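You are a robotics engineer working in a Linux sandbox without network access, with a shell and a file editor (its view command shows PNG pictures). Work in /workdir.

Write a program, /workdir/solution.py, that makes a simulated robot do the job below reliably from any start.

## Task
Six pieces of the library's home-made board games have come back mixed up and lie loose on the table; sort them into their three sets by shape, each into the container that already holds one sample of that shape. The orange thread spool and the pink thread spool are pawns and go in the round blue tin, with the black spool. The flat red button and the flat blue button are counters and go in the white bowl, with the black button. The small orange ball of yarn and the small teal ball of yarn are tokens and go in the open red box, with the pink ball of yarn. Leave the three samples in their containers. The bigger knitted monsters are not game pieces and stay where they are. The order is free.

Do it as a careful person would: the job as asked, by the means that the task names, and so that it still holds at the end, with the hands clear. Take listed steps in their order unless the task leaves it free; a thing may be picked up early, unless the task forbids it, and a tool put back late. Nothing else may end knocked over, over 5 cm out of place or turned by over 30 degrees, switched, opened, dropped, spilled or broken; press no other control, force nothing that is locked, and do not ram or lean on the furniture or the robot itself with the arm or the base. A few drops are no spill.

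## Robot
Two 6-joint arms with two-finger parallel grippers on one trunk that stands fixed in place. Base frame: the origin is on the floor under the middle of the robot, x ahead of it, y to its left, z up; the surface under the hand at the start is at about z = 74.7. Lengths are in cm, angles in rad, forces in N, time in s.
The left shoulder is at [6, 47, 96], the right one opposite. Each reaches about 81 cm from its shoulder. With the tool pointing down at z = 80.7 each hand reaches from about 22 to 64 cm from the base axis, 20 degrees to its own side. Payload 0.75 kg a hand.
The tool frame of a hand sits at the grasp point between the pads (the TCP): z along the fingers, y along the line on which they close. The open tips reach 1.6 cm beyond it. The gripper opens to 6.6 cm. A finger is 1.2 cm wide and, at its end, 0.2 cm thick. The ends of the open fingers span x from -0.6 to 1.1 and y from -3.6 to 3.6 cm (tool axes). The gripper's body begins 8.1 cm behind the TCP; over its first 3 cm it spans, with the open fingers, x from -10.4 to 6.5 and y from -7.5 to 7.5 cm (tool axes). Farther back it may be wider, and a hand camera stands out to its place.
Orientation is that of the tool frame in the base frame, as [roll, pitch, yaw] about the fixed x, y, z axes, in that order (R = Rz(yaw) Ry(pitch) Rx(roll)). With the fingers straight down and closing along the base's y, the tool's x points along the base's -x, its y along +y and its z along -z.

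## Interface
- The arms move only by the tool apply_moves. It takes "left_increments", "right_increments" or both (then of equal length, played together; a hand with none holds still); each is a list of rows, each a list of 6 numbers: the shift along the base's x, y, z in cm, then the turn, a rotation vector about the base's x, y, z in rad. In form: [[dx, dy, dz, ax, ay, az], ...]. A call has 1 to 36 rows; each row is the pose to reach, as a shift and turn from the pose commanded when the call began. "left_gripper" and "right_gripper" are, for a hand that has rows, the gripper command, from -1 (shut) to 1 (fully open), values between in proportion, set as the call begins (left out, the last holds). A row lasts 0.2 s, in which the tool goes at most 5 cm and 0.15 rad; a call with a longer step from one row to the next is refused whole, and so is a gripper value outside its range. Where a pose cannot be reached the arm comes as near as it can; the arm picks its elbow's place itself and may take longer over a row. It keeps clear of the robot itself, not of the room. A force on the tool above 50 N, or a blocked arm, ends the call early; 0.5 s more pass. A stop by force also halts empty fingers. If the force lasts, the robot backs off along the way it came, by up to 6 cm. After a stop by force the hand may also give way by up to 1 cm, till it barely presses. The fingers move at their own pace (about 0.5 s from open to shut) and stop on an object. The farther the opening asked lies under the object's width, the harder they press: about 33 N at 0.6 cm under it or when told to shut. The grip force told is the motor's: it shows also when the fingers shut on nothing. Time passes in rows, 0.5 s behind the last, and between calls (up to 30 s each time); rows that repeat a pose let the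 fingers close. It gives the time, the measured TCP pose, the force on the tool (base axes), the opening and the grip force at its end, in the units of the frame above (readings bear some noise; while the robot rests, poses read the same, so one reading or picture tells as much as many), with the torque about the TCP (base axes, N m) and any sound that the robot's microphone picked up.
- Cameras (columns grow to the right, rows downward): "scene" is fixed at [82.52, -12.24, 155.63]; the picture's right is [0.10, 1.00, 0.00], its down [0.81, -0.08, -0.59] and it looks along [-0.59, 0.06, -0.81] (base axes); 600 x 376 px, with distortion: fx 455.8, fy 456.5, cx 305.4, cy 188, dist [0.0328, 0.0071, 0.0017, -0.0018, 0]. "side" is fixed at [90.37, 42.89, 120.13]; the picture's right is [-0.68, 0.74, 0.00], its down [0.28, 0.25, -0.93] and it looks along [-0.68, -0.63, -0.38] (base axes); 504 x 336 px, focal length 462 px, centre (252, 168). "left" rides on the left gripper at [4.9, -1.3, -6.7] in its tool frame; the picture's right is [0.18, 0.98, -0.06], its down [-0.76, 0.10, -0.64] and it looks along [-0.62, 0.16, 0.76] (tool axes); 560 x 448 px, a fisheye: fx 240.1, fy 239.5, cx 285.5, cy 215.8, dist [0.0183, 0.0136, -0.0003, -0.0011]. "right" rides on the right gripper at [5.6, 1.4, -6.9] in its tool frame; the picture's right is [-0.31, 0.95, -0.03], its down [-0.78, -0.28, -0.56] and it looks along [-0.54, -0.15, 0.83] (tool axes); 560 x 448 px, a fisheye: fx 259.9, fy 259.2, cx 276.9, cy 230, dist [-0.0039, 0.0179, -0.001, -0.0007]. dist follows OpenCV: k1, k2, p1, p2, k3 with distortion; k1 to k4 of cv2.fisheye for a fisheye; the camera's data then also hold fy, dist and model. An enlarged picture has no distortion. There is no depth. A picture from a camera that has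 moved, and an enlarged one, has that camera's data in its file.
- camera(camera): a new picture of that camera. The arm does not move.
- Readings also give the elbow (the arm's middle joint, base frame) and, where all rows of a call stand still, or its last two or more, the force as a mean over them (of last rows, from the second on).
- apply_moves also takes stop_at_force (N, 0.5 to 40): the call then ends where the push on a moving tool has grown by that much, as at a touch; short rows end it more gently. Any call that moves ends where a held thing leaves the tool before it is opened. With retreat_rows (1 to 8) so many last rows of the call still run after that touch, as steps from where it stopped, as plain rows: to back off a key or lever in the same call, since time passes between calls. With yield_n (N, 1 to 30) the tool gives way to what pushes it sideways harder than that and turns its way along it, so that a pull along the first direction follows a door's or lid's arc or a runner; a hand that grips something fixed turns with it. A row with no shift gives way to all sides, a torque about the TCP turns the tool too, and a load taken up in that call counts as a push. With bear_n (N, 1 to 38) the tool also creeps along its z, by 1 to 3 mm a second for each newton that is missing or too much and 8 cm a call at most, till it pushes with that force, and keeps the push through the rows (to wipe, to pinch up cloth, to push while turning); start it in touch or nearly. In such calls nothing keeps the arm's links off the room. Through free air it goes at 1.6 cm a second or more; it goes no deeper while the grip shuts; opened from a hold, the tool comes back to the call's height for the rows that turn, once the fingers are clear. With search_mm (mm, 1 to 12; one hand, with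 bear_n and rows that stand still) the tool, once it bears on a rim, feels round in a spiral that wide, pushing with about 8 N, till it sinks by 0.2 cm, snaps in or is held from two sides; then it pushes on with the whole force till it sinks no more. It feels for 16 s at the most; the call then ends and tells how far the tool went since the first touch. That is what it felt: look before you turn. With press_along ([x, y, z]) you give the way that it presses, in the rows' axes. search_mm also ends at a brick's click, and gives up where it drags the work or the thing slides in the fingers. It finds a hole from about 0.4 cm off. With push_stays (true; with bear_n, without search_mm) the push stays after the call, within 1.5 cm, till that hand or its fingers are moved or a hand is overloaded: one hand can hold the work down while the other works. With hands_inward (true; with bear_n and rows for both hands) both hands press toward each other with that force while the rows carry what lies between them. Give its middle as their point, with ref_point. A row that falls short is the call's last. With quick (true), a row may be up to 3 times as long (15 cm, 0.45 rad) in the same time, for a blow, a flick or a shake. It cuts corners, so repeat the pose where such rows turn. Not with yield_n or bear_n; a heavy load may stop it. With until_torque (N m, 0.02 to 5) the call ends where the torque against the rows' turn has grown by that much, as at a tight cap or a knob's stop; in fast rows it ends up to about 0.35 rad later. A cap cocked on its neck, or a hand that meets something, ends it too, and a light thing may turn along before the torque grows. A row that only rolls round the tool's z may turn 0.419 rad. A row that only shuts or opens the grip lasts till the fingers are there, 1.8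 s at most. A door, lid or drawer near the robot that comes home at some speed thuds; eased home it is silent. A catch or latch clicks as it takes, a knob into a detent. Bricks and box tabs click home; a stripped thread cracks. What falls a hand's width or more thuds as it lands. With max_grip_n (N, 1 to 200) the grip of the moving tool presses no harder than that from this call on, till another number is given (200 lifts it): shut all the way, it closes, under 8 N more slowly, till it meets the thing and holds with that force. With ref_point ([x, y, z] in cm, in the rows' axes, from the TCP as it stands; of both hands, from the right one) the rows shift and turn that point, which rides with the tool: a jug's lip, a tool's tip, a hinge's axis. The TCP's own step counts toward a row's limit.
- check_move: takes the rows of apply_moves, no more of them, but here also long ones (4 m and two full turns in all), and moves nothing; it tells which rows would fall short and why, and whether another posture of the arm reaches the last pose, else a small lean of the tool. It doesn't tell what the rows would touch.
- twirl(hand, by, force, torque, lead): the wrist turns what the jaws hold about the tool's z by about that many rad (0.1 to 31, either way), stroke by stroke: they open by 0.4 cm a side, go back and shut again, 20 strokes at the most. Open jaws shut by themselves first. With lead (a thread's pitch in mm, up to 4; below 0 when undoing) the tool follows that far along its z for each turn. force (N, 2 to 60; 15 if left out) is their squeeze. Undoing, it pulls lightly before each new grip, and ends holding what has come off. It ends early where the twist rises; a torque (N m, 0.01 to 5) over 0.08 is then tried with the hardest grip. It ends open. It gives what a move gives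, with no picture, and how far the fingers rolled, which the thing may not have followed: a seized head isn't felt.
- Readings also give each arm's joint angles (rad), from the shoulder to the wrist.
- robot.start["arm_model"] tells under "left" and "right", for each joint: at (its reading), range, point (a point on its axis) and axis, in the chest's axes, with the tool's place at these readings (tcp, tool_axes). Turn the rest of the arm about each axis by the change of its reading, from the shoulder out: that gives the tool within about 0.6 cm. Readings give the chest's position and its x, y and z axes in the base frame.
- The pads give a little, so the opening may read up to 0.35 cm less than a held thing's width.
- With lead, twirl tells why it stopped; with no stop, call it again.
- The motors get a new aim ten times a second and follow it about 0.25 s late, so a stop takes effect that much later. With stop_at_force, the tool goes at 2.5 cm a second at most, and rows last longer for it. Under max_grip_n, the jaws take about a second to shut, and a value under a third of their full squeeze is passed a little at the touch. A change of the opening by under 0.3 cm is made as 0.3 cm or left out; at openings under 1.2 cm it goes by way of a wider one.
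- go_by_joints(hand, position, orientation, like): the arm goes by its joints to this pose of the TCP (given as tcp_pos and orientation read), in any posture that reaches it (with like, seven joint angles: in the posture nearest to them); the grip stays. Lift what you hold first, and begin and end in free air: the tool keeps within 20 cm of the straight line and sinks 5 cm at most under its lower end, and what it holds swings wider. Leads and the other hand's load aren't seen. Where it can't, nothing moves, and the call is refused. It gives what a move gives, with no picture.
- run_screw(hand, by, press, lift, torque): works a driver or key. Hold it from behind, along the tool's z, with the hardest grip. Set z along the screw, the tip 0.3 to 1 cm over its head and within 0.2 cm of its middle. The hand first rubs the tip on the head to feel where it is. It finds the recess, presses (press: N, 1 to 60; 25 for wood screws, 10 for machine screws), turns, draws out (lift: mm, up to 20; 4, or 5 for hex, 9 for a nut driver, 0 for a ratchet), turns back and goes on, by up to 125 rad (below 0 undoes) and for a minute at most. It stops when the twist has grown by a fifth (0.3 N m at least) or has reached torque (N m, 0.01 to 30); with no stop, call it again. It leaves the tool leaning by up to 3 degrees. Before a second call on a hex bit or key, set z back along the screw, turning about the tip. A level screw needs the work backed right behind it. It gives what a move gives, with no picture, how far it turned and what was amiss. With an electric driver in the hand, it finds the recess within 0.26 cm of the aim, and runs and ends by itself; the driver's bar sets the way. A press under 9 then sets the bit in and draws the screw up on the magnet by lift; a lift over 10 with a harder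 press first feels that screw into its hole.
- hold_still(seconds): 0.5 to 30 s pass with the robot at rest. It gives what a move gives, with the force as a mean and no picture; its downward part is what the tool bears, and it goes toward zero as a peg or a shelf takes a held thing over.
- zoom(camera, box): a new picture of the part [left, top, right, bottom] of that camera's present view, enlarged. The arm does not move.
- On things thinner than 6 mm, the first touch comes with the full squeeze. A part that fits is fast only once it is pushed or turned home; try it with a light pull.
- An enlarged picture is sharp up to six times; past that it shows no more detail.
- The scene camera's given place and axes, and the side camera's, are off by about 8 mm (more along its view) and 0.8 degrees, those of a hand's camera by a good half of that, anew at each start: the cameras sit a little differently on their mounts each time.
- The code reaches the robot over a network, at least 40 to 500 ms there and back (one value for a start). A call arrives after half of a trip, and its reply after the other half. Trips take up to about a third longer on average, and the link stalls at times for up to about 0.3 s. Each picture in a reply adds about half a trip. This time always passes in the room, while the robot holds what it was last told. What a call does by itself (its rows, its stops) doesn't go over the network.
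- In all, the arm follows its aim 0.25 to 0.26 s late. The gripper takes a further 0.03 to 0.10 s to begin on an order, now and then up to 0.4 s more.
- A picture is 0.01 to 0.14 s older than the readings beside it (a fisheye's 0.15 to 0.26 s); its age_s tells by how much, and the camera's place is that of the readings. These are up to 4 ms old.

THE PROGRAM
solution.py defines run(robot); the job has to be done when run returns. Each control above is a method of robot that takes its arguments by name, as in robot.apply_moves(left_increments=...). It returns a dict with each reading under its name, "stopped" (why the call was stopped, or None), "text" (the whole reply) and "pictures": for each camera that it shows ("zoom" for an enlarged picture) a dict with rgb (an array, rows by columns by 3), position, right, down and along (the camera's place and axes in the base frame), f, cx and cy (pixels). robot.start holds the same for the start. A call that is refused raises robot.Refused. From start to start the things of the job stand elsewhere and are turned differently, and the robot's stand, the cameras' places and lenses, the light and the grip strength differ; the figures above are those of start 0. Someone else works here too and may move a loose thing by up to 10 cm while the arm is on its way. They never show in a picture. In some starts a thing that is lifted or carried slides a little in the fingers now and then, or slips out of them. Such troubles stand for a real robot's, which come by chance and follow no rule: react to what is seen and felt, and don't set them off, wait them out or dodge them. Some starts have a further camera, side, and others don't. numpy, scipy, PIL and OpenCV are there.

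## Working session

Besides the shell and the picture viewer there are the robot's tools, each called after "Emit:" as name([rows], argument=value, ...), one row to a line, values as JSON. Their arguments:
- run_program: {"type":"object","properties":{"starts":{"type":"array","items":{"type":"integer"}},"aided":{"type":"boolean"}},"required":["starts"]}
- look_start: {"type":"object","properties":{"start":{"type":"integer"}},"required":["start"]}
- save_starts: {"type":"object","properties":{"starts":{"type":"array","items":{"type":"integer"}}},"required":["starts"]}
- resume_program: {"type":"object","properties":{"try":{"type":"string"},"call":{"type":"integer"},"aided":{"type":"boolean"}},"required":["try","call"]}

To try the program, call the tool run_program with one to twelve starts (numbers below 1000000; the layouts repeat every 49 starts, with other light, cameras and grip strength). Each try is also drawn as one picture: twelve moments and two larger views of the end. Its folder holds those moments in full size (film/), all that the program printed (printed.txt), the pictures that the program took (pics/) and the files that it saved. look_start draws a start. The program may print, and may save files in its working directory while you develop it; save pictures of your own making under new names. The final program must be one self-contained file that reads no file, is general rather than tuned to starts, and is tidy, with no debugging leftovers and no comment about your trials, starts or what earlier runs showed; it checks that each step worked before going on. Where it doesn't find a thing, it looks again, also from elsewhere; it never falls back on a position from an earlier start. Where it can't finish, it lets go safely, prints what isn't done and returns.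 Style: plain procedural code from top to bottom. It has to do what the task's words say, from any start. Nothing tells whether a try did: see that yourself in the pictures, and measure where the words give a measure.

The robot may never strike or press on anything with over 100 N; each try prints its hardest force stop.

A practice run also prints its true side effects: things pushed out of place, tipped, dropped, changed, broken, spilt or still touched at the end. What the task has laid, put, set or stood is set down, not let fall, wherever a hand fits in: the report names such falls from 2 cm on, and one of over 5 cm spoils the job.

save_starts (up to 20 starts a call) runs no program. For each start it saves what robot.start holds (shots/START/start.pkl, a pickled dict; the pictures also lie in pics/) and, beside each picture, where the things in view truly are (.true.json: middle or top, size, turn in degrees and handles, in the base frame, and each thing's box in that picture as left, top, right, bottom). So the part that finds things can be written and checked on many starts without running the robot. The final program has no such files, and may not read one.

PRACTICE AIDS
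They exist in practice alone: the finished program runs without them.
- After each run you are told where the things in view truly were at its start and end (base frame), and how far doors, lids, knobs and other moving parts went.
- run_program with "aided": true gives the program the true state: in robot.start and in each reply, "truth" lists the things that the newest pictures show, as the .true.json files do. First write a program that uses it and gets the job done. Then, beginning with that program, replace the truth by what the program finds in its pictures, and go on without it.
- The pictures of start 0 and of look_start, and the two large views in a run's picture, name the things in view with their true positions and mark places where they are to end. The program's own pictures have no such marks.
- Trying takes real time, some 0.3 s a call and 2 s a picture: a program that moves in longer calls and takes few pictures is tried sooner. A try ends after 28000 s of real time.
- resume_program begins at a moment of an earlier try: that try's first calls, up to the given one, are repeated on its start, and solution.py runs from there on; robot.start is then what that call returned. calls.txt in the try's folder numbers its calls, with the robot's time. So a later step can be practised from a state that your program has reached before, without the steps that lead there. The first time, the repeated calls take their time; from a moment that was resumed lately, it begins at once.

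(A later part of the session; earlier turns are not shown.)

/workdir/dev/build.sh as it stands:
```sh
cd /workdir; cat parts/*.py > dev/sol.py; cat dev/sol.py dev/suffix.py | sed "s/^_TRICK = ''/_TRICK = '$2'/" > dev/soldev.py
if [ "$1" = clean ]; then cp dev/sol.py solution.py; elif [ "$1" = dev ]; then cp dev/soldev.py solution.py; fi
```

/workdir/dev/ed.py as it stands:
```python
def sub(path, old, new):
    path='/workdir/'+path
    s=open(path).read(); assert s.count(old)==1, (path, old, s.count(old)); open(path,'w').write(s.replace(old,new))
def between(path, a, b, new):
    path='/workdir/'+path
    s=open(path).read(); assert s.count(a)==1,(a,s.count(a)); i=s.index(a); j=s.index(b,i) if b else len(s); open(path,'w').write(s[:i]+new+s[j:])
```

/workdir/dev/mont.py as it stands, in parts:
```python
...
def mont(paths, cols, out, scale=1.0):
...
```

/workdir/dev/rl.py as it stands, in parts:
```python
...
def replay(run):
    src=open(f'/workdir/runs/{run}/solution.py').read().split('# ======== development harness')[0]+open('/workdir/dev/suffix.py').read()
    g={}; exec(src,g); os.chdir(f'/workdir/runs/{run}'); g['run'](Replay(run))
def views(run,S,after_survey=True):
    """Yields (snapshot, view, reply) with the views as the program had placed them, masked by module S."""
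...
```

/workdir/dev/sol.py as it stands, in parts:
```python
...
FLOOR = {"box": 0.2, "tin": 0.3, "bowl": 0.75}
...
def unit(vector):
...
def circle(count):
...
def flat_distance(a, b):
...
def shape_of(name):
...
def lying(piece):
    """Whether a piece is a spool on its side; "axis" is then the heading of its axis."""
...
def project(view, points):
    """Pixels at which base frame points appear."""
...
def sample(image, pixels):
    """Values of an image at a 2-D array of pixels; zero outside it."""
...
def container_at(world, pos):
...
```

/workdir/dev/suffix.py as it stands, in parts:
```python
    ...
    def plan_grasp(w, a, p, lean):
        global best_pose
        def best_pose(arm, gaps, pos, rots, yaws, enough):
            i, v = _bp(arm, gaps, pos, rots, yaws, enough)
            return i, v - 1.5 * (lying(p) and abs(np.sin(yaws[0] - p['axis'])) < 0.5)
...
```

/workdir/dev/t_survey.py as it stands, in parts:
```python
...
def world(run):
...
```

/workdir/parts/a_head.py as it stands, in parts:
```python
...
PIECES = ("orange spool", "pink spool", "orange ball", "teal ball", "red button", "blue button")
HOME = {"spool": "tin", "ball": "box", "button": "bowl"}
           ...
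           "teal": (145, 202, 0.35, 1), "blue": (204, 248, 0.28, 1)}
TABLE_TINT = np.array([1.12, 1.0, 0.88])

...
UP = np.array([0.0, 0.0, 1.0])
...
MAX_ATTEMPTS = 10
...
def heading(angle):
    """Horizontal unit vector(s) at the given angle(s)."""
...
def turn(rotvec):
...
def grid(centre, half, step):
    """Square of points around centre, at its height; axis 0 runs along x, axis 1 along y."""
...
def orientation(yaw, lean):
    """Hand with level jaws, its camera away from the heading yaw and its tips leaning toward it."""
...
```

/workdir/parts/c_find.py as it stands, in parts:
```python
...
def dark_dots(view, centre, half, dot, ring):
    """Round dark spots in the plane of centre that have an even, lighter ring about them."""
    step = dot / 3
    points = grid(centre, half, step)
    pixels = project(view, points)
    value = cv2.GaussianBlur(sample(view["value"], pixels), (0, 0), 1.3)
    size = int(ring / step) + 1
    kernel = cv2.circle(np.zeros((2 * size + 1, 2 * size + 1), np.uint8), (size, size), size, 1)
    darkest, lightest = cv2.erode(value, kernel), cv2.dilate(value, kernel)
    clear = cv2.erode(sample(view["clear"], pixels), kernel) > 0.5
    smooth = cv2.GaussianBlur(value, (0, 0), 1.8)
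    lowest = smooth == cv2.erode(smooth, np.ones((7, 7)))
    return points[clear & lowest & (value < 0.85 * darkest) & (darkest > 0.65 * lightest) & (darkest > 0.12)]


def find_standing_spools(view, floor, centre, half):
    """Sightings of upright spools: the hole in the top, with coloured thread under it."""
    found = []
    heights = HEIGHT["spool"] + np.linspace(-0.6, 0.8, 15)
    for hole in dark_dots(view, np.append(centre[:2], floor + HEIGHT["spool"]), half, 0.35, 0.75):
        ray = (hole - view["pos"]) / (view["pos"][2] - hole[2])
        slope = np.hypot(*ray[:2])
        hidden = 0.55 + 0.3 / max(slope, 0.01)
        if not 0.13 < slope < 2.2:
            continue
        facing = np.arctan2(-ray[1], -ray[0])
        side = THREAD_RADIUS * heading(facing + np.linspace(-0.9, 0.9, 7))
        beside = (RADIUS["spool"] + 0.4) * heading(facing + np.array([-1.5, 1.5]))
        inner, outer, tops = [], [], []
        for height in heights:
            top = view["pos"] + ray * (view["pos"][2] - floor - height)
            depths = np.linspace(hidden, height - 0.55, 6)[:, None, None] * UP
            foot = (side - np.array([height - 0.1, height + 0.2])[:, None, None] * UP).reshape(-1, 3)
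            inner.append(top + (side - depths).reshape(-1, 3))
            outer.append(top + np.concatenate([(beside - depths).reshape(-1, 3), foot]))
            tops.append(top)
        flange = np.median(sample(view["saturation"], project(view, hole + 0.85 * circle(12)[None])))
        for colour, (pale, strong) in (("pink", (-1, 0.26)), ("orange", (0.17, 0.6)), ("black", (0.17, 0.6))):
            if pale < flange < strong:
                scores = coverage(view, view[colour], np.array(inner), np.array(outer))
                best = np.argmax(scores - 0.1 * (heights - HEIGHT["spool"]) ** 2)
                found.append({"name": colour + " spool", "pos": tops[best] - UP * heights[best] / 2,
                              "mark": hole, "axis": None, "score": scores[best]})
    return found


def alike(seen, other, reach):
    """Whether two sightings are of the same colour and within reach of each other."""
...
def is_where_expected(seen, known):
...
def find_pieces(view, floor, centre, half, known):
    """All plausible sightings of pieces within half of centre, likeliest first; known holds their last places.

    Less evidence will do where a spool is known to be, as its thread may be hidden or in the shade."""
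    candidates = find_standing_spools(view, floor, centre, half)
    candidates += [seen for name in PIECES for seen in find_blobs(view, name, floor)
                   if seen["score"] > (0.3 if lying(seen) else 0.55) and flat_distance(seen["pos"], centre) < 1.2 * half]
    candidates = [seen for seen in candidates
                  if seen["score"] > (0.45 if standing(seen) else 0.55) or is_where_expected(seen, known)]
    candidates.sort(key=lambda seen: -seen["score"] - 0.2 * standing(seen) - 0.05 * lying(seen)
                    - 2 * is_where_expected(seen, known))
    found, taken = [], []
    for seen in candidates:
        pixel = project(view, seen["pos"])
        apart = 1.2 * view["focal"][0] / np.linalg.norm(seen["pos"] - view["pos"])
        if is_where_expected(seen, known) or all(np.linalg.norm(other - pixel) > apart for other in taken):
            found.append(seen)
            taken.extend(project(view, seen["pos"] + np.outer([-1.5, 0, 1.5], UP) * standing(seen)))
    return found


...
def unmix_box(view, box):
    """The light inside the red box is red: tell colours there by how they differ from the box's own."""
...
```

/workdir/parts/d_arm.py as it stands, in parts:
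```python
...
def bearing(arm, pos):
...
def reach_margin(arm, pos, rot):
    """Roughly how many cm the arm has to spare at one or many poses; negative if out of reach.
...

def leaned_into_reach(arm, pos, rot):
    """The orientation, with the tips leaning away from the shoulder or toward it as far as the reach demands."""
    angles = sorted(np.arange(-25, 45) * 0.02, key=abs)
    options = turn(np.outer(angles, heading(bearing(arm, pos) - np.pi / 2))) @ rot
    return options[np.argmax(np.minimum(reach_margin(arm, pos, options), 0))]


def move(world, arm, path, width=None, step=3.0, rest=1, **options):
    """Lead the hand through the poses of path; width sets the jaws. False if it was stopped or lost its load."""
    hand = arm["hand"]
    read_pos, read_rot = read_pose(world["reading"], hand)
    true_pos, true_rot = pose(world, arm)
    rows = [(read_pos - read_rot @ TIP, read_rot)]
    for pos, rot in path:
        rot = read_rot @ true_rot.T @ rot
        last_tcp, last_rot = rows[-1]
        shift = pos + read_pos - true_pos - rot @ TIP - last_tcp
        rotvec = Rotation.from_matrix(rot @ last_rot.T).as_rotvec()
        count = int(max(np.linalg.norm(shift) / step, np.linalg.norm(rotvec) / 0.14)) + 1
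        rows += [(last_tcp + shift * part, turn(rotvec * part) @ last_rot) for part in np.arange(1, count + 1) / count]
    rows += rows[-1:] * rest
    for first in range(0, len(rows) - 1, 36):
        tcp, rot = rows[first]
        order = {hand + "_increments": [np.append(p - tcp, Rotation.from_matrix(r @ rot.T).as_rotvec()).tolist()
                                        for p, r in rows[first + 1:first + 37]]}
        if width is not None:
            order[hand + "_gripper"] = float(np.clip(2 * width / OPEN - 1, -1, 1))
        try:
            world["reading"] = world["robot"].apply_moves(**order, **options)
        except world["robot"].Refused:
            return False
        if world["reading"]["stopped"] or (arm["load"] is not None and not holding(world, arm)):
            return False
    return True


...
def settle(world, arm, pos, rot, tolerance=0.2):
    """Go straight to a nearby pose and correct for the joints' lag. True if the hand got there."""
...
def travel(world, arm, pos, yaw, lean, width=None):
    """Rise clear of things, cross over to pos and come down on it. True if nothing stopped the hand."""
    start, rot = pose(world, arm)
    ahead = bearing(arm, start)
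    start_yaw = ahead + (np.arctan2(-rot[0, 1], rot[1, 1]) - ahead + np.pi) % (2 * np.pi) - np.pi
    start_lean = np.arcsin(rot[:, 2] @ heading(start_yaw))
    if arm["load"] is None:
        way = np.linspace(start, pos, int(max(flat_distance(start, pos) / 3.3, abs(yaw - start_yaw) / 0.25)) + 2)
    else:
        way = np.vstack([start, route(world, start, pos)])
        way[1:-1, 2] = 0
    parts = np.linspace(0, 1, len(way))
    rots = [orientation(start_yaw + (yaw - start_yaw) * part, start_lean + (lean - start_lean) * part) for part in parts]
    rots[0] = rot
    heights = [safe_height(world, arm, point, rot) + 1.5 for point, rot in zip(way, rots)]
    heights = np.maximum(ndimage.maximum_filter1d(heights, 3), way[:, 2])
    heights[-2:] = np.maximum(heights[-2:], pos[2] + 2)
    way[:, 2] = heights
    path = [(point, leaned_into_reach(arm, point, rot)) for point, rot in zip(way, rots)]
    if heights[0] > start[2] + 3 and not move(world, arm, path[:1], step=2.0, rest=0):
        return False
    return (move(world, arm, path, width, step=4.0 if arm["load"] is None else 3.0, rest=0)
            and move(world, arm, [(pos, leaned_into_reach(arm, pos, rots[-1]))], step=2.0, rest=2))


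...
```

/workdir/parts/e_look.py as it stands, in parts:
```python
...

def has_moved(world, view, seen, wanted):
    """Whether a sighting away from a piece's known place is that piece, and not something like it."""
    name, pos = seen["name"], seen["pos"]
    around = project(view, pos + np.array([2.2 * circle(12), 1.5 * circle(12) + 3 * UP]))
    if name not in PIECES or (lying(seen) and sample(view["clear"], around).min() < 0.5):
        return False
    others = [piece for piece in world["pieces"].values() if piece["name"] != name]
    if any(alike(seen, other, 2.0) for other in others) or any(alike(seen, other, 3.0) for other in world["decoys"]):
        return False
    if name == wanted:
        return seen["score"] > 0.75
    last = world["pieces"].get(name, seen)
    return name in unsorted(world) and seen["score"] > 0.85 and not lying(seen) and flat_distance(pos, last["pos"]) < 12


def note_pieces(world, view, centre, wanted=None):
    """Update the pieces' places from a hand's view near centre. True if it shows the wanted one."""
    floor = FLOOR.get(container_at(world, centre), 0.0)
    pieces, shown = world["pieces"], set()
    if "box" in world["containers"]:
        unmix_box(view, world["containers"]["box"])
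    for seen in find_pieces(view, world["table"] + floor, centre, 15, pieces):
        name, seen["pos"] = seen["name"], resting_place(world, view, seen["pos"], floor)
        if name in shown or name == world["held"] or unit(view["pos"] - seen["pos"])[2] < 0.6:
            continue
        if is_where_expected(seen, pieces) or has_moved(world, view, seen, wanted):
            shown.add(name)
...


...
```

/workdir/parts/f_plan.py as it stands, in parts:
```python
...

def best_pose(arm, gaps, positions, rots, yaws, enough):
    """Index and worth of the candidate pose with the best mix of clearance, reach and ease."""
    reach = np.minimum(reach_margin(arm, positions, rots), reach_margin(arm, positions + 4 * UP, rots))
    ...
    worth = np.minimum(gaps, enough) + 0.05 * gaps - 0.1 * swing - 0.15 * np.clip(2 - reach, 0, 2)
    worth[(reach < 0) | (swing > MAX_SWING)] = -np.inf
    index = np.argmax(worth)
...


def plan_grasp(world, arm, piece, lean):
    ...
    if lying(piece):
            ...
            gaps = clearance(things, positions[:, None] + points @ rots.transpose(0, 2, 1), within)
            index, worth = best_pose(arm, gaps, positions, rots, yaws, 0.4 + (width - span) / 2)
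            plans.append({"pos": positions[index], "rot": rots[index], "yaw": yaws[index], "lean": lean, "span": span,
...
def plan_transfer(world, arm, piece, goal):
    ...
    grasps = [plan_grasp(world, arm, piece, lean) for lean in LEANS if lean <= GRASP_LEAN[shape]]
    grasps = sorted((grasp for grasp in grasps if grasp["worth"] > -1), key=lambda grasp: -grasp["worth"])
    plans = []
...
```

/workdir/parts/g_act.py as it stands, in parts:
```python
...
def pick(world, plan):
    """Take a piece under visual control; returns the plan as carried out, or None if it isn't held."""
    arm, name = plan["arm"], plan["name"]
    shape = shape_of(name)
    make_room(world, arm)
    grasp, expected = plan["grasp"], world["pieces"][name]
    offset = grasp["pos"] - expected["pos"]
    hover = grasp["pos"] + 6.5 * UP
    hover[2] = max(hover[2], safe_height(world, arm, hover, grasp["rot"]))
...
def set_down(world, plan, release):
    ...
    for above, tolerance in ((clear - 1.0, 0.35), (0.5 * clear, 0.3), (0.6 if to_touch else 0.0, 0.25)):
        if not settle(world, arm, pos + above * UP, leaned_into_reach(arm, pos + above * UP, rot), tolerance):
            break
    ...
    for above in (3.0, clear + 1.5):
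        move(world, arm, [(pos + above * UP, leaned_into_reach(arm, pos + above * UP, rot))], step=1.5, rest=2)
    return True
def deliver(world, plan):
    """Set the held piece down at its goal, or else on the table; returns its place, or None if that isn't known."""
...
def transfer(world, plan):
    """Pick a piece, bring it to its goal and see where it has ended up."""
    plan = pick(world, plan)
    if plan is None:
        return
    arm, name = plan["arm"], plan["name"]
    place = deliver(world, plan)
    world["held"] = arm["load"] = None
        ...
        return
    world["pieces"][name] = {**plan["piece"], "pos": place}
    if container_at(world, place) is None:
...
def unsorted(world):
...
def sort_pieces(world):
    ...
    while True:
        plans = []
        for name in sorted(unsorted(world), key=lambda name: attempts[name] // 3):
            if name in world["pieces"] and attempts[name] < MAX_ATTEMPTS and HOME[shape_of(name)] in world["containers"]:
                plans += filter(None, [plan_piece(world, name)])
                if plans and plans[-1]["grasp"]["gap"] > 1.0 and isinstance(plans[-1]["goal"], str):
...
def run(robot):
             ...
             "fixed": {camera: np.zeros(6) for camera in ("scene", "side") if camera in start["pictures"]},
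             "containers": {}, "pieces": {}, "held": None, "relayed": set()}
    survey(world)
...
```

View /tmp/m.png

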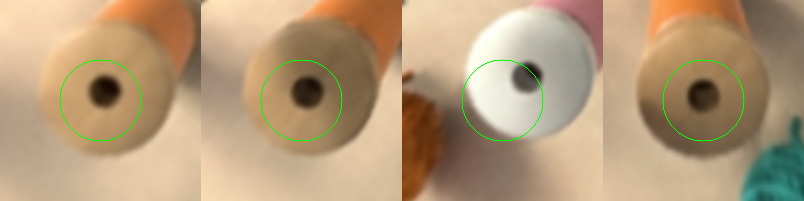

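```bash
cd /workdir && cp dev/sol.py dev/sol_old.py && cat > /tmp/e.py <<'E'
import sys; sys.path.insert(0,'/workdir/dev')
from ed import *
sub('parts/c_find.py','''    return points[clear & lowest & (value < 0.85 * darkest) & (darkest > 0.65 * lightest) & (darkest > 0.12)]
''','''    distinct = value < darkest * np.minimum(0.85, 1.6 * darkest / (lightest + 1e-6) - 0.15)
    return points[clear & lowest & distinct & (darkest > 0.12)]
''')
sub('parts/c_find.py','that have an even, lighter ring about them."""','that stand out from the ring about them."""')
sub('parts/c_find.py','''        if not 0.13 < slope < 2.2:
''','''        flange = np.sort(sample(view["saturation"], project(view, hole + 0.8 * circle(12)[None]))[0])
        if not 0.13 < slope < 2.2 or flange[-2] - flange[1] > 0.18:
''')
sub('parts/c_find.py','''        flange = np.median(sample(view["saturation"], project(view, hole + 0.85 * circle(12)[None])))
''','')
sub('parts/c_find.py','if pale < flange < strong:','if pale < np.median(flange) < strong:')
E
python3 /tmp/e.py; sh dev/build.sh; cat > dev/t_det.py <<'E'
"""Detection regression: t_det.py module runs..."""
import sys,glob,os,importlib,pickle; sys.path.insert(0,'/workdir/dev')
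import rl, numpy as np, cv2
cv2.setNumThreads(1)
S=importlib.import_module(sys.argv[1]); out=[]
T={'spool':'thread spool','ball':'yarn oddment','button':'button'}
for d in sorted(sum([glob.glob('/workdir/runs/%s*'%a) for a in sys.argv[2:]],[])):
    run=os.path.basename(d)
    if not os.path.exists(d+'/snap.pkl'): continue
    for s,v,r in rl.views(run,S):
        if not s['mount'] or s['held']: continue
        c=np.append(s['hand'][0][:2],s['table']); w={'containers':s['containers']}
        floor=S.FLOOR.get(S.container_at(w,c),0.0); S.unmix_box(v,s['containers']['box'])
        found=[x for x in S.find_pieces(v,s['table']+floor,c,15,s['pieces']) if S.unit(v['pos']-x['pos'])[2]>0.6 and x['name'] in S.PIECES]
        for x in found:
            ok=any(t['name']==T[S.shape_of(x['name'])] and S.flat_distance(t['centre'],x['pos'])<1.6 and (t.get('tilt',0)>60 and 'spool' in t['name'])==S.lying(x) for t in r['truth'])
            out.append(('TP' if ok else 'FP',run,s['call'],x['name'],S.lying(x),float(x['score']),S.flat_distance(x['pos'],c),S.is_where_expected(x,s['pieces'])))
        for n,p in s['pieces'].items():
            if n in S.PIECES and S.flat_distance(p['pos'],c)<3 and any(t['name']==T[S.shape_of(n)] and S.flat_distance(t['centre'],p['pos'])<1.5 for t in r['truth']) and not any(x['name']==n for x in found):
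                out.append(('MISS',run,s['call'],n))
pickle.dump(out,open('/tmp/%s.pkl'%sys.argv[1],'wb'))
print(sys.argv[1],'TP',sum(o[0]=='TP' for o in out),'spool TP',sum(o[0]=='TP' and 'spool' in o[3] for o in out),'FP',sum(o[0]=='FP' for o in out))
print(' MISS',[(o[1][1:3]+'_'+o[1][9:],*o[2:]) for o in out if o[0]=='MISS'])
print(' FP>0.72 or expected',[(o[1][1:3]+'_'+o[1][9:],o[2],o[3],o[4],round(o[5],2),bool(o[7])) for o in out if o[0]=='FP' and (o[5]>0.72 or o[7])])
E
export OMP_NUM_THREADS=1 OPENBLAS_NUM_THREADS=1; (python3 dev/t_det.py sol_old 008 009 012 > /tmp/o1 & python3 dev/t_det.py sol 008 009 012 > /tmp/o2; wait); cat /tmp/o1 /tmp/o2
```

```text
sol_old TP 929 spool TP 207 FP 67
 MISS [('08_3', 179, 'red button'), ('08_4', 165, 'red button'), ('08_5', 269, 'blue button'), ('08_6', 184, 'teal ball'), ('08_6', 243, 'red button'), ('08_7', 219, 'red button'), ('08_8', 171, 'red button'), ('09_10', 279, 'blue button'), ('09_11', 179, 'red button'), ('09_12', 203, 'red button'), ('09_15', 169, 'red button'), ('09_17', 255, 'blue button'), ('09_18', 210, 'red button'), ('09_19', 202, 'red button'), ('09_9', 193, 'red button'), ('12_104', 198, 'red button'), ('12_108', 269, 'blue button'), ('12_111', 265, 'blue button'), ('12_112', 198, 'red button'), ('12_114', 190, 'red button'), ('12_115', 69, 'orange spool'), ('12_115', 78, 'pink spool'), ('12_115', 87, 'pink spool'), ('12_115', 96, 'pink spool'), ('12_115', 159, 'orange spool'), ('12_115', 311, 'blue button'), ('12_117', 207, 'red button'), ('12_99', 210, 'red button')]
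 FP>0.72 or expected [('08_5', 141, 'orange ball', False, 0.85, False), ('08_6', 147, 'pink spool', False, 0.59, True), ('08_7', 101, 'blue button', False, 0.85, False), ('08_8', 77, 'pink spool', True, 0.48, True), ('08_8', 116, 'orange spool', False, 0.77, False), ('08_8', 121, 'pink spool', True, 0.79, False), ('08_8', 151, 'pink spool', True, 0.83, False), ('08_8', 153, 'pink spool', True, 0.81, False), ('08_8', 171, 'pink spool', True, 0.74, False), ('08_8', 199, 'blue button', False, 0.97, True), ('09_10', 169, 'blue button', False, 0.96, True), ('09_10', 252, 'blue button', False, 0.97, True), ('09_12', 151, 'orange ball', False, 0.73, True), ('09_17', 96, 'pink spool', True, 0.75, False), ('09_17', 232, 'blue button', False, 0.88, True), ('12_115', 220, 'pink spool', False, -0.1, True), ('12_115', 288, 'blue button', False, 0.94, True), ('12_99', 188, 'orange ball', False, 0.77, False)]
sol TP 930 spool TP 208 FP 67
 MISS [('08_3', 179, 'red button'), ('08_4', 165, 'red button'), ('08_5', 269, 'blue button'), ('08_6', 184, 'teal ball'), ('08_6', 243, 'red button'), ('08_7', 219, 'red button'), ('08_8', 171, 'red button'), ('09_10', 279, 'blue button'), ('09_11', 179, 'red button'), ('09_12', 203, 'red button'), ('09_15', 169, 'red button'), ('09_17', 255, 'blue button'), ('09_18', 210, 'red button'), ('09_19', 202, 'red button'), ('09_9', 193, 'red button'), ('12_104', 198, 'red button'), ('12_108', 269, 'blue button'), ('12_111', 265, 'blue button'), ('12_112', 198, 'red button'), ('12_114', 190, 'red button'), ('12_115', 311, 'blue button'), ('12_117', 207, 'red button'), ('12_99', 50, 'orange spool'), ('12_99', 210, 'red button')]
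 FP>0.72 or expected [('08_5', 141, 'orange ball', False, 0.85, False), ('08_6', 147, 'pink spool', False, 0.59, True), ('08_7', 101, 'blue button', False, 0.85, False), ('08_8', 77, 'pink spool', True, 0.48, True), ('08_8', 116, 'orange spool', False, 0.77, False), ('08_8', 121, 'pink spool', True, 0.79, False), ('08_8', 151, 'pink spool', True, 0.83, False), ('08_8', 153, 'pink spool', True, 0.81, False), ('08_8', 171, 'pink spool', True, 0.74, False), ('08_8', 199, 'blue button', False, 0.97, True), ('09_10', 169, 'blue button', False, 0.96, True), ('09_10', 252, 'blue button', False, 0.97, True), ('09_12', 151, 'orange ball', False, 0.73, True), ('09_17', 96, 'pink spool', True, 0.75, False), ('09_17', 232, 'blue button', False, 0.88, True), ('12_115', 288, 'blue button', False, 0.94, True), ('12_99', 50, 'orange ball', False, 0.77, False), ('12_99', 188, 'orange ball', False, 0.77, False)]
```

```bash
cd /workdir && cat > dev/t_top.py <<'E'
"""Statistics of true spool tops in close views."""
import sys,glob,os; sys.path.insert(0,'/workdir/dev')
import rl, sol as S, numpy as np, cv2
from mont import mont
np.set_printoptions(precision=2,suppress=True,linewidth=220)
rows=[]
for d in sorted(sum([glob.glob('/workdir/runs/%s*'%a) for a in sys.argv[1:]],[])):
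  run=os.path.basename(d)
  if not os.path.exists(d+'/snap.pkl'): continue
  for s,v,r in rl.views(run,S):
    if not s['mount'] or s['held']: continue
    for name in S.PIECES[:2]:
        if name not in s['pieces'] or S.lying(s['pieces'][name]): continue
        p=s['pieces'][name]['pos']
        if S.flat_distance(p,s['hand'][0])>2 or not any('spool' in t['name'] and t['tilt']<10 and S.flat_distance(t['centre'],p)<1.5 for t in r['truth']): continue
        top=np.append(p[:2],s['table']+4.3+S.FLOOR.get(S.container_at(s,p),0)); g=S.grid(top,0.9,0.117)
        val=cv2.GaussianBlur(S.sample(v['value'],S.project(v,g)),(0,0),1.3); pts=g.reshape(-1,3)
        ring=S.sample(v['value'],S.project(v,pts[:,None]+0.82*S.circle(24))); i=np.argmin(val.ravel()/ring.min(1)); c=pts[i]
        sat=np.sort(S.sample(v['saturation'],S.project(v,c+0.8*S.circle(12)[None]))[0])
        im=(S.sample(v['rgb'],S.project(v,S.grid(c,2,0.025)))[...,::-1]*255).astype(np.uint8).copy(); cv2.putText(im,'%s %d'%(run[9:],s['call']),(2,12),0,0.45,(255,0,0),1)
        rows.append((name,np.array([val.ravel()[i]/ring[i].min(),ring[i].min()/ring[i].max(),ring[i].min(),sat[-2]-sat[1],np.median(sat)]),im))
ims=[]
for name in S.PIECES[:2]:
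    R=[r for r in rows if r[0]==name]; A=np.array([r[1] for r in R]); print(name,len(A),'dot/ring, even, ring, satspread, sat'); print(np.percentile(A,[0,3,50,97,100],axis=0))
    for j,sg in ((0,-1),(1,1),(3,-1),(4,1),(4,-1)): ims+=[R[i][2] for i in np.argsort(sg*A[:,j])[:2]]
mont(ims,10,'/tmp/m.png')
E
python3 dev/t_top.py 008 009 010 011 012
```

```text
orange spool 99 dot/ring, even, ring, satspread, sat
[[0.34 0.59 0.37 0.01 0.34]
 [0.37 0.63 0.43 0.01 0.39]
 [0.47 0.78 0.6  0.03 0.44]
 [0.59 0.88 0.77 0.14 0.52]
 [0.8  0.9  0.83 0.22 0.53]]
pink spool 94 dot/ring, even, ring, satspread, sat
[[0.38 0.61 0.39 0.   0.01]
 [0.42 0.65 0.53 0.01 0.01]
 [0.52 0.83 0.75 0.02 0.03]
 [0.66 0.95 0.96 0.06 0.1 ]
 [0.77 0.97 1.05 0.43 0.25]]
```

View /tmp/m.png

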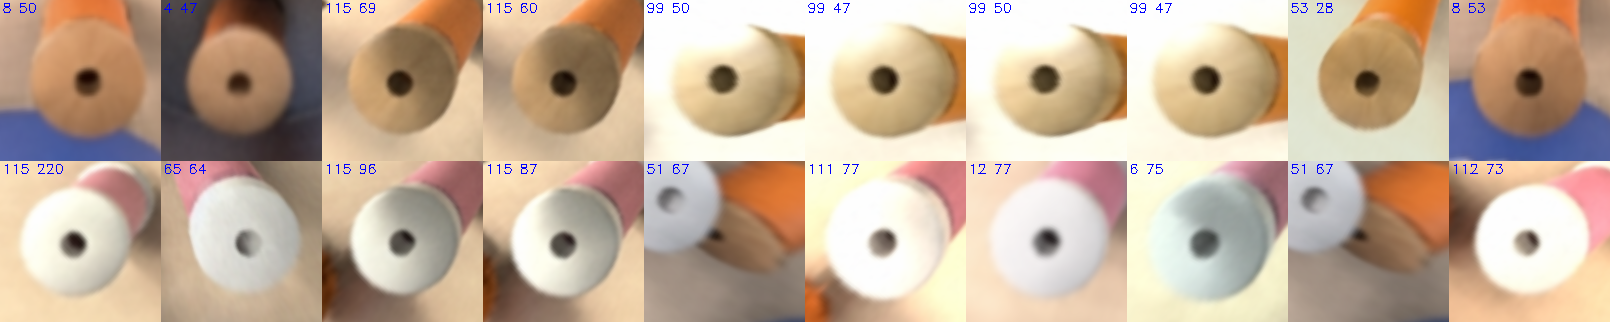

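```bash
cd /workdir && cat > /tmp/e.py <<'E'
import sys; sys.path.insert(0,'/workdir/dev')
from ed import *
sub('parts/c_find.py','flange[1] > 0.18','flange[1] > 0.32')
sub('parts/c_find.py','''        for colour, (pale, strong) in (("pink", (-1, 0.26)), ("orange", (0.17, 0.6)), ("black", (0.17, 0.6))):
            if pale < np.median(flange) < strong:''','''        for colour, (pale, strong) in FLANGE_SATURATION.items():
            if pale <= np.median(flange) < strong:''')
sub('parts/a_head.py','TABLE_TINT = np','FLANGE_SATURATION = {"pink": (0, 0.26), "orange": (0.15, 0.65), "black": (0.15, 0.65)}\nTABLE_TINT = np')
sub('parts/f_plan.py','def best_pose(arm, gaps, positions, rots, yaws, enough):','def best_pose(arm, gaps, positions, rots, yaws, enough, failed=()):')
sub('parts/f_plan.py','''with the best mix of clearance, reach and ease."""''','''with the best clearance, reach and ease, away from failed yaws."""''')
sub('parts/f_plan.py','''    worth[(reach < 0)''','''    worth -= sum(0.25 * np.exp(5 * (np.cos(yaws - yaw) - 1)) for yaw in failed)
    worth[(reach < 0)''')
sub('parts/f_plan.py','''0.4 + (width - span) / 2)''','''0.4 + (width - span) / 2, failed)''')
sub('parts/f_plan.py','''    plans = []
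    for span, yaws in ways:''','''    failed, plans = world["failed yaws"][piece["name"]], []
    for span, yaws in ways:''')
sub('parts/f_plan.py','''if grasp["worth"] > -1), key''','''if grasp["worth"] > -np.inf and grasp["gap"] > -0.7),
                    key''')
sub('parts/g_act.py','''    plan = pick(world, plan)
    if plan is None:
        return
    arm, name = plan["arm"], plan["name"]
    place = deliver(world, plan)''','''    arm, name = plan["arm"], plan["name"]
    picked = pick(world, plan)
    if picked is None:
        world["failed yaws"][name].append(plan["grasp"]["yaw"])
        return
    place = deliver(world, picked)''')
sub('parts/g_act.py','{**plan["piece"], "pos": place}','{**picked["piece"], "pos": place}')
sub('parts/g_act.py','''"relayed": set()}''','''"relayed": set(),
             "failed yaws": {name: [] for name in PIECES}}''')
sub('dev/suffix.py','''        def best_pose(arm, gaps, pos, rots, yaws, enough):''','''        def best_pose(arm, gaps, pos, rots, yaws, enough, failed=()):''')
E
python3 /tmp/e.py; sh dev/build.sh; export OMP_NUM_THREADS=1 OPENBLAS_NUM_THREADS=1; python3 dev/t_det.py sol 008 009 012 | sed "s/('[0-9_]*', [0-9]*, '[a-z]* button'), //g"; grep -A14 "transfer.*teal" runs/012_start114/printed.txt | cut -c1-120; python3 dev/calls.py 012_start114 127 139 | cut -c1-150; python3 dev/see.py 012_start114:128,139 008_start7:101 008_start5:141
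```

```text
sol TP 932 spool TP 210 FP 66
 MISS [('08_6', 184, 'teal ball'), ('12_99', 210, 'red button')]
 FP>0.72 or expected [('08_5', 141, 'orange ball', False, 0.85, False), ('08_6', 147, 'pink spool', False, 0.59, True), ('08_7', 101, 'blue button', False, 0.85, False), ('08_8', 77, 'pink spool', True, 0.48, True), ('08_8', 116, 'orange spool', False, 0.77, False), ('08_8', 121, 'pink spool', True, 0.79, False), ('08_8', 151, 'pink spool', True, 0.83, False), ('08_8', 153, 'pink spool', True, 0.81, False), ('08_8', 171, 'pink spool', True, 0.74, False), ('08_8', 199, 'blue button', False, 0.97, True), ('09_10', 169, 'blue button', False, 0.96, True), ('09_10', 252, 'blue button', False, 0.97, True), ('09_12', 151, 'orange ball', False, 0.73, True), ('09_17', 96, 'pink spool', True, 0.75, False), ('09_17', 232, 'blue button', False, 0.88, True), ('12_115', 288, 'blue button', False, 0.94, True), ('12_99', 188, 'orange ball', False, 0.77, False)]
#117 transfer t=202 right teal ball[37.73  9.27 75.89] 0.98 -> box
   grasp [38.03  9.45 75.23] yaw 0.55 lean 0.48 w 5.6 gap 2.90
   release [47.94 -8.34 76.85] yaw 1.67 lean 0.12 w 3.9 gap 0.93 drop 1.5
  #120 note_pieces teal ball[37.73  9.17 75.89] 1.00
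  #122 note_pieces teal ball[37.79  9.25 75.89] 0.98
  #124 pick True width 1.54 at [38.03  9.48 75.18]
  #128 locate_container box True [ 48.25 -11.56  74.44] size 6.54 yaw 0.10 score 0.71
  #132 settle True 3 miss [-0.3  -0.05 -0.43] [-0.22  0.36  0.12]
  #137 set_down True [47.94 -8.49 76.85] yaw 1.67 lean 0.12 w 3.9 gap 0.93 drop 1.5
  #139 has_moved True teal ball [48.76 -6.52 76.09] 0.99 None
  #139 note_pieces teal ball[48.76 -6.52 76.09] 0.99
#139 transfer t=240 right red button[ 31.26 -15.64  74.62] 0.89 -> bowl
   grasp [ 31.26 -15.64  74.52] yaw 1.02 lean 0.00 w 4.6 gap 2.71
   release [48.68  5.67 76.41] yaw 0.79 lean 0.48 w 3.2 gap 0.66 drop 0.3
  #142 note_pieces red button[ 31.17 -15.78  74.62] 0.96
127 r 5 [ 0.11 -0.76 -4.28] -> [48.04, -7.69, 91.93] [3.126, 0.155, -1.463] w 1.54 [28.3, 24.1, 3.6]  []
128 camera []
129 r 5 [-0.3  -0.06 -4.56] -> [47.69, -8.0, 87.7] [-3.138, 0.164, -1.468] w 1.54 [23.6, 20.4, 0.4]  []
130 r 4 [ 0.08  0.22 -4.17] -> [47.97, -7.54, 85.89] [-3.105, 0.185, -1.466] w 1.54 [6.0, 4.5, 6.2]  []
131 r 3 [-0.18 -0.26 -2.34] -> [47.57, -7.63, 83.29] [-3.138, 0.171, -1.475] w 1.54 [1.8, 0.6, 5.1]  []
132 r 2 [ 0.24 -0.16  0.25] -> [47.51, -7.83, 83.1] [3.138, 0.161, -1.478] w 1.54 [-21.4, -17.2, -0.8]  []
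133 r 4 [ 0.29  0.04 -4.42] -> [47.92, -7.94, 79.4] [-3.136, 0.164, -1.482] w 1.54 [5.2, 4.7, 5.3]  []
134 r 2 [-0.08  0.14 -0.71] -> [47.97, -7.93, 78.45] [-3.136, 0.164, -1.484] w 1.54 [-0.8, 0.2, 5.4]  []
135 r 4 [0. 0. 0.] -> [47.89, -7.92, 78.28] [-3.14, 0.164, -1.483] w 3.84 [0.2, 0.0, 2.7]  []
136 r 5 [-0.04  0.11  3.41] -> [47.44, -8.37, 79.13] [3.11, 0.138, -1.489] w 3.84 [-5.0, -4.9, -8.5]  []
137 r 10 [ 0.39  0.59 10.72] -> [48.42, -7.35, 89.7] [-3.137, 0.16, -1.483] w 3.84 [-2.9, -4.2, -9.4]  []
138 r 4 [0. 0. 0.] -> [48.42, -7.36, 89.82] [-3.138, 0.16, -1.483] w 6.6 [-4.7, -4.3, -9.1]  []
139 camera []
```

View /tmp/m.png

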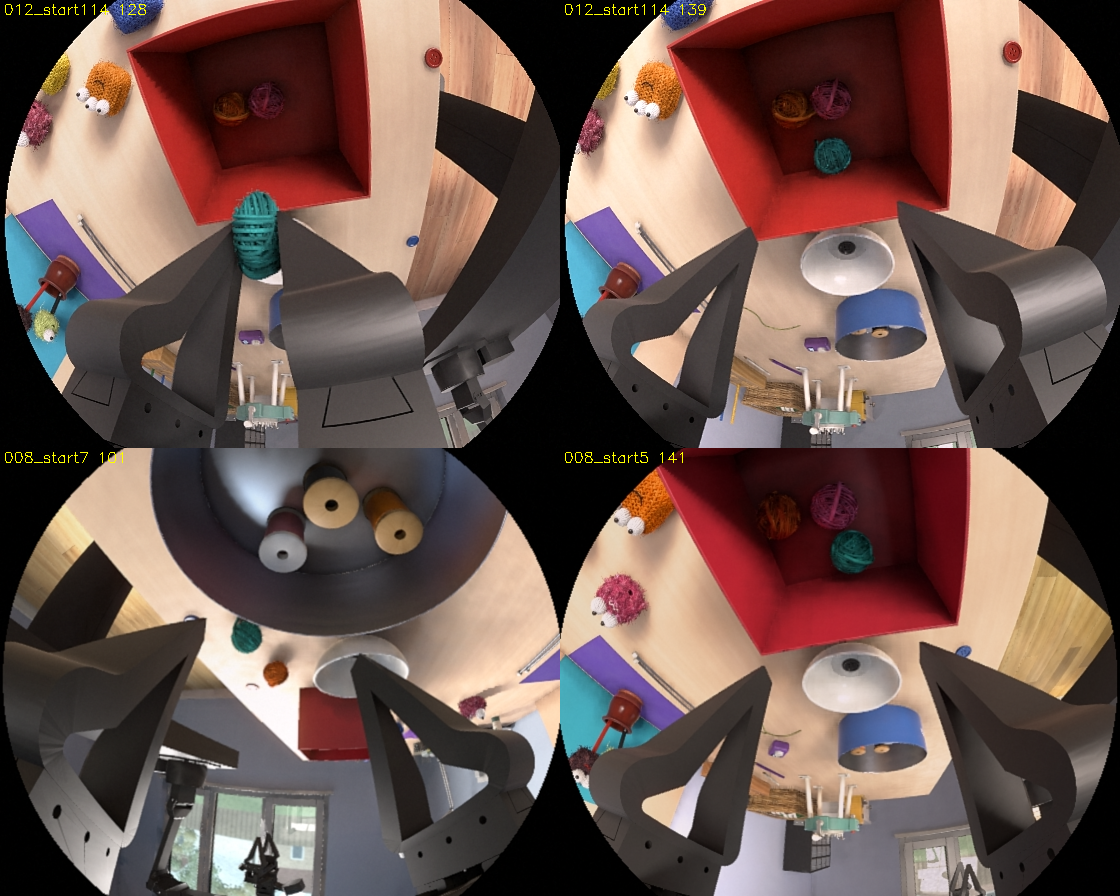

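```bash
cd /workdir && cat > /tmp/e.py <<'E'
import sys; sys.path.insert(0,'/workdir/dev')
from ed import *
between('parts/e_look.py','def has_moved(','def note_pieces(','''def has_moved(world, view, seen, wanted):
    """Whether a sighting away from a piece's known place is that piece, and not something like it."""
    name, pos = seen["name"], seen["pos"]
    others = [piece for piece in world["pieces"].values() if piece["name"] != name]
    if (name not in PIECES or any(alike(seen, other, 2.0) for other in others)
            or any(alike(seen, other, 3.0) for other in world["decoys"])):
        return False
    around = project(view, pos + np.array([2.2 * circle(12), 1.5 * circle(12) + 3 * UP * lying(seen)]))
    cut_off = sample(view["clear"], around).min() < 0.5
    far = flat_distance(pos, world["pieces"].get(name, seen)["pos"]) > 12
    astray = container_at(world, pos) not in (None, HOME[shape_of(name)])
    if name == wanted:
        return seen["score"] > (0.9 if cut_off or far or astray else 0.75)
    return name in unsorted(world) and not (lying(seen) or far or astray) and seen["score"] > (0.9 if cut_off else 0.85)


''')
between('parts/d_arm.py','def leaned_into_reach(','def move(','''def leaned_into_reach(arm, pos, rot, spare=0.0):
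    """The pose, with the tips leaning away from the shoulder or toward it as far as the reach demands."""
    angles = sorted(np.arange(-25, 45) * 0.02, key=abs)
    options = turn(np.outer(angles, heading(bearing(arm, pos) - np.pi / 2))) @ rot
    return pos, options[np.argmax(np.minimum(reach_margin(arm, pos, options), spare))]


''')
sub('parts/d_arm.py','[(point, leaned_into_reach(arm, point, rot)) for','[leaned_into_reach(arm, point, rot, 1.0) for')
sub('parts/d_arm.py','[(pos, leaned_into_reach(arm, pos, rots[-1]))]','[leaned_into_reach(arm, pos, rots[-1], 0.6)]')
sub('parts/d_arm.py','''    parts = np.linspace(0, 1, len(way))
    rots = [orientation(start_yaw + (yaw - start_yaw) * part, start_lean + (lean - start_lean) * part) for part in parts]
    rots[0] = rot
''','''    rots = [rot] + [orientation(*angles) for angles in np.linspace([start_yaw, start_lean], [yaw, lean], len(way))[1:]]
''')
sub('parts/g_act.py','settle(world, arm, pos + above * UP, leaned_into_reach(arm, pos + above * UP, rot), tolerance)','settle(world, arm, *leaned_into_reach(arm, pos + above * UP, rot), tolerance)')
sub('parts/g_act.py','[(pos + above * UP, leaned_into_reach(arm, pos + above * UP, rot))]','[leaned_into_reach(arm, pos + above * UP, rot)]')
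sub('parts/g_act.py','''            if name in world["pieces"] and attempts[name] < MAX_ATTEMPTS and HOME[shape_of(name)] in world["containers"]:
''','''            located = name in world["pieces"] and HOME[shape_of(name)] in world["containers"]
            if located and attempts[name] < MAX_ATTEMPTS:
''')
sub('parts/c_find.py','''                   if seen["score"] > (0.3 if lying(seen) else 0.55) and flat_distance(seen["pos"], centre) < 1.2 * half]
''','''                   if flat_distance(seen["pos"], centre) < 1.2 * half
                   and seen["score"] > (0.3 if lying(seen) else 0.55)]
''')
E
python3 /tmp/e.py; sh dev/build.sh dev; awk 'length>120{print FILENAME": "FNR}' parts/*.py; python3 -c "import solution"
```

```text
(no output)
```

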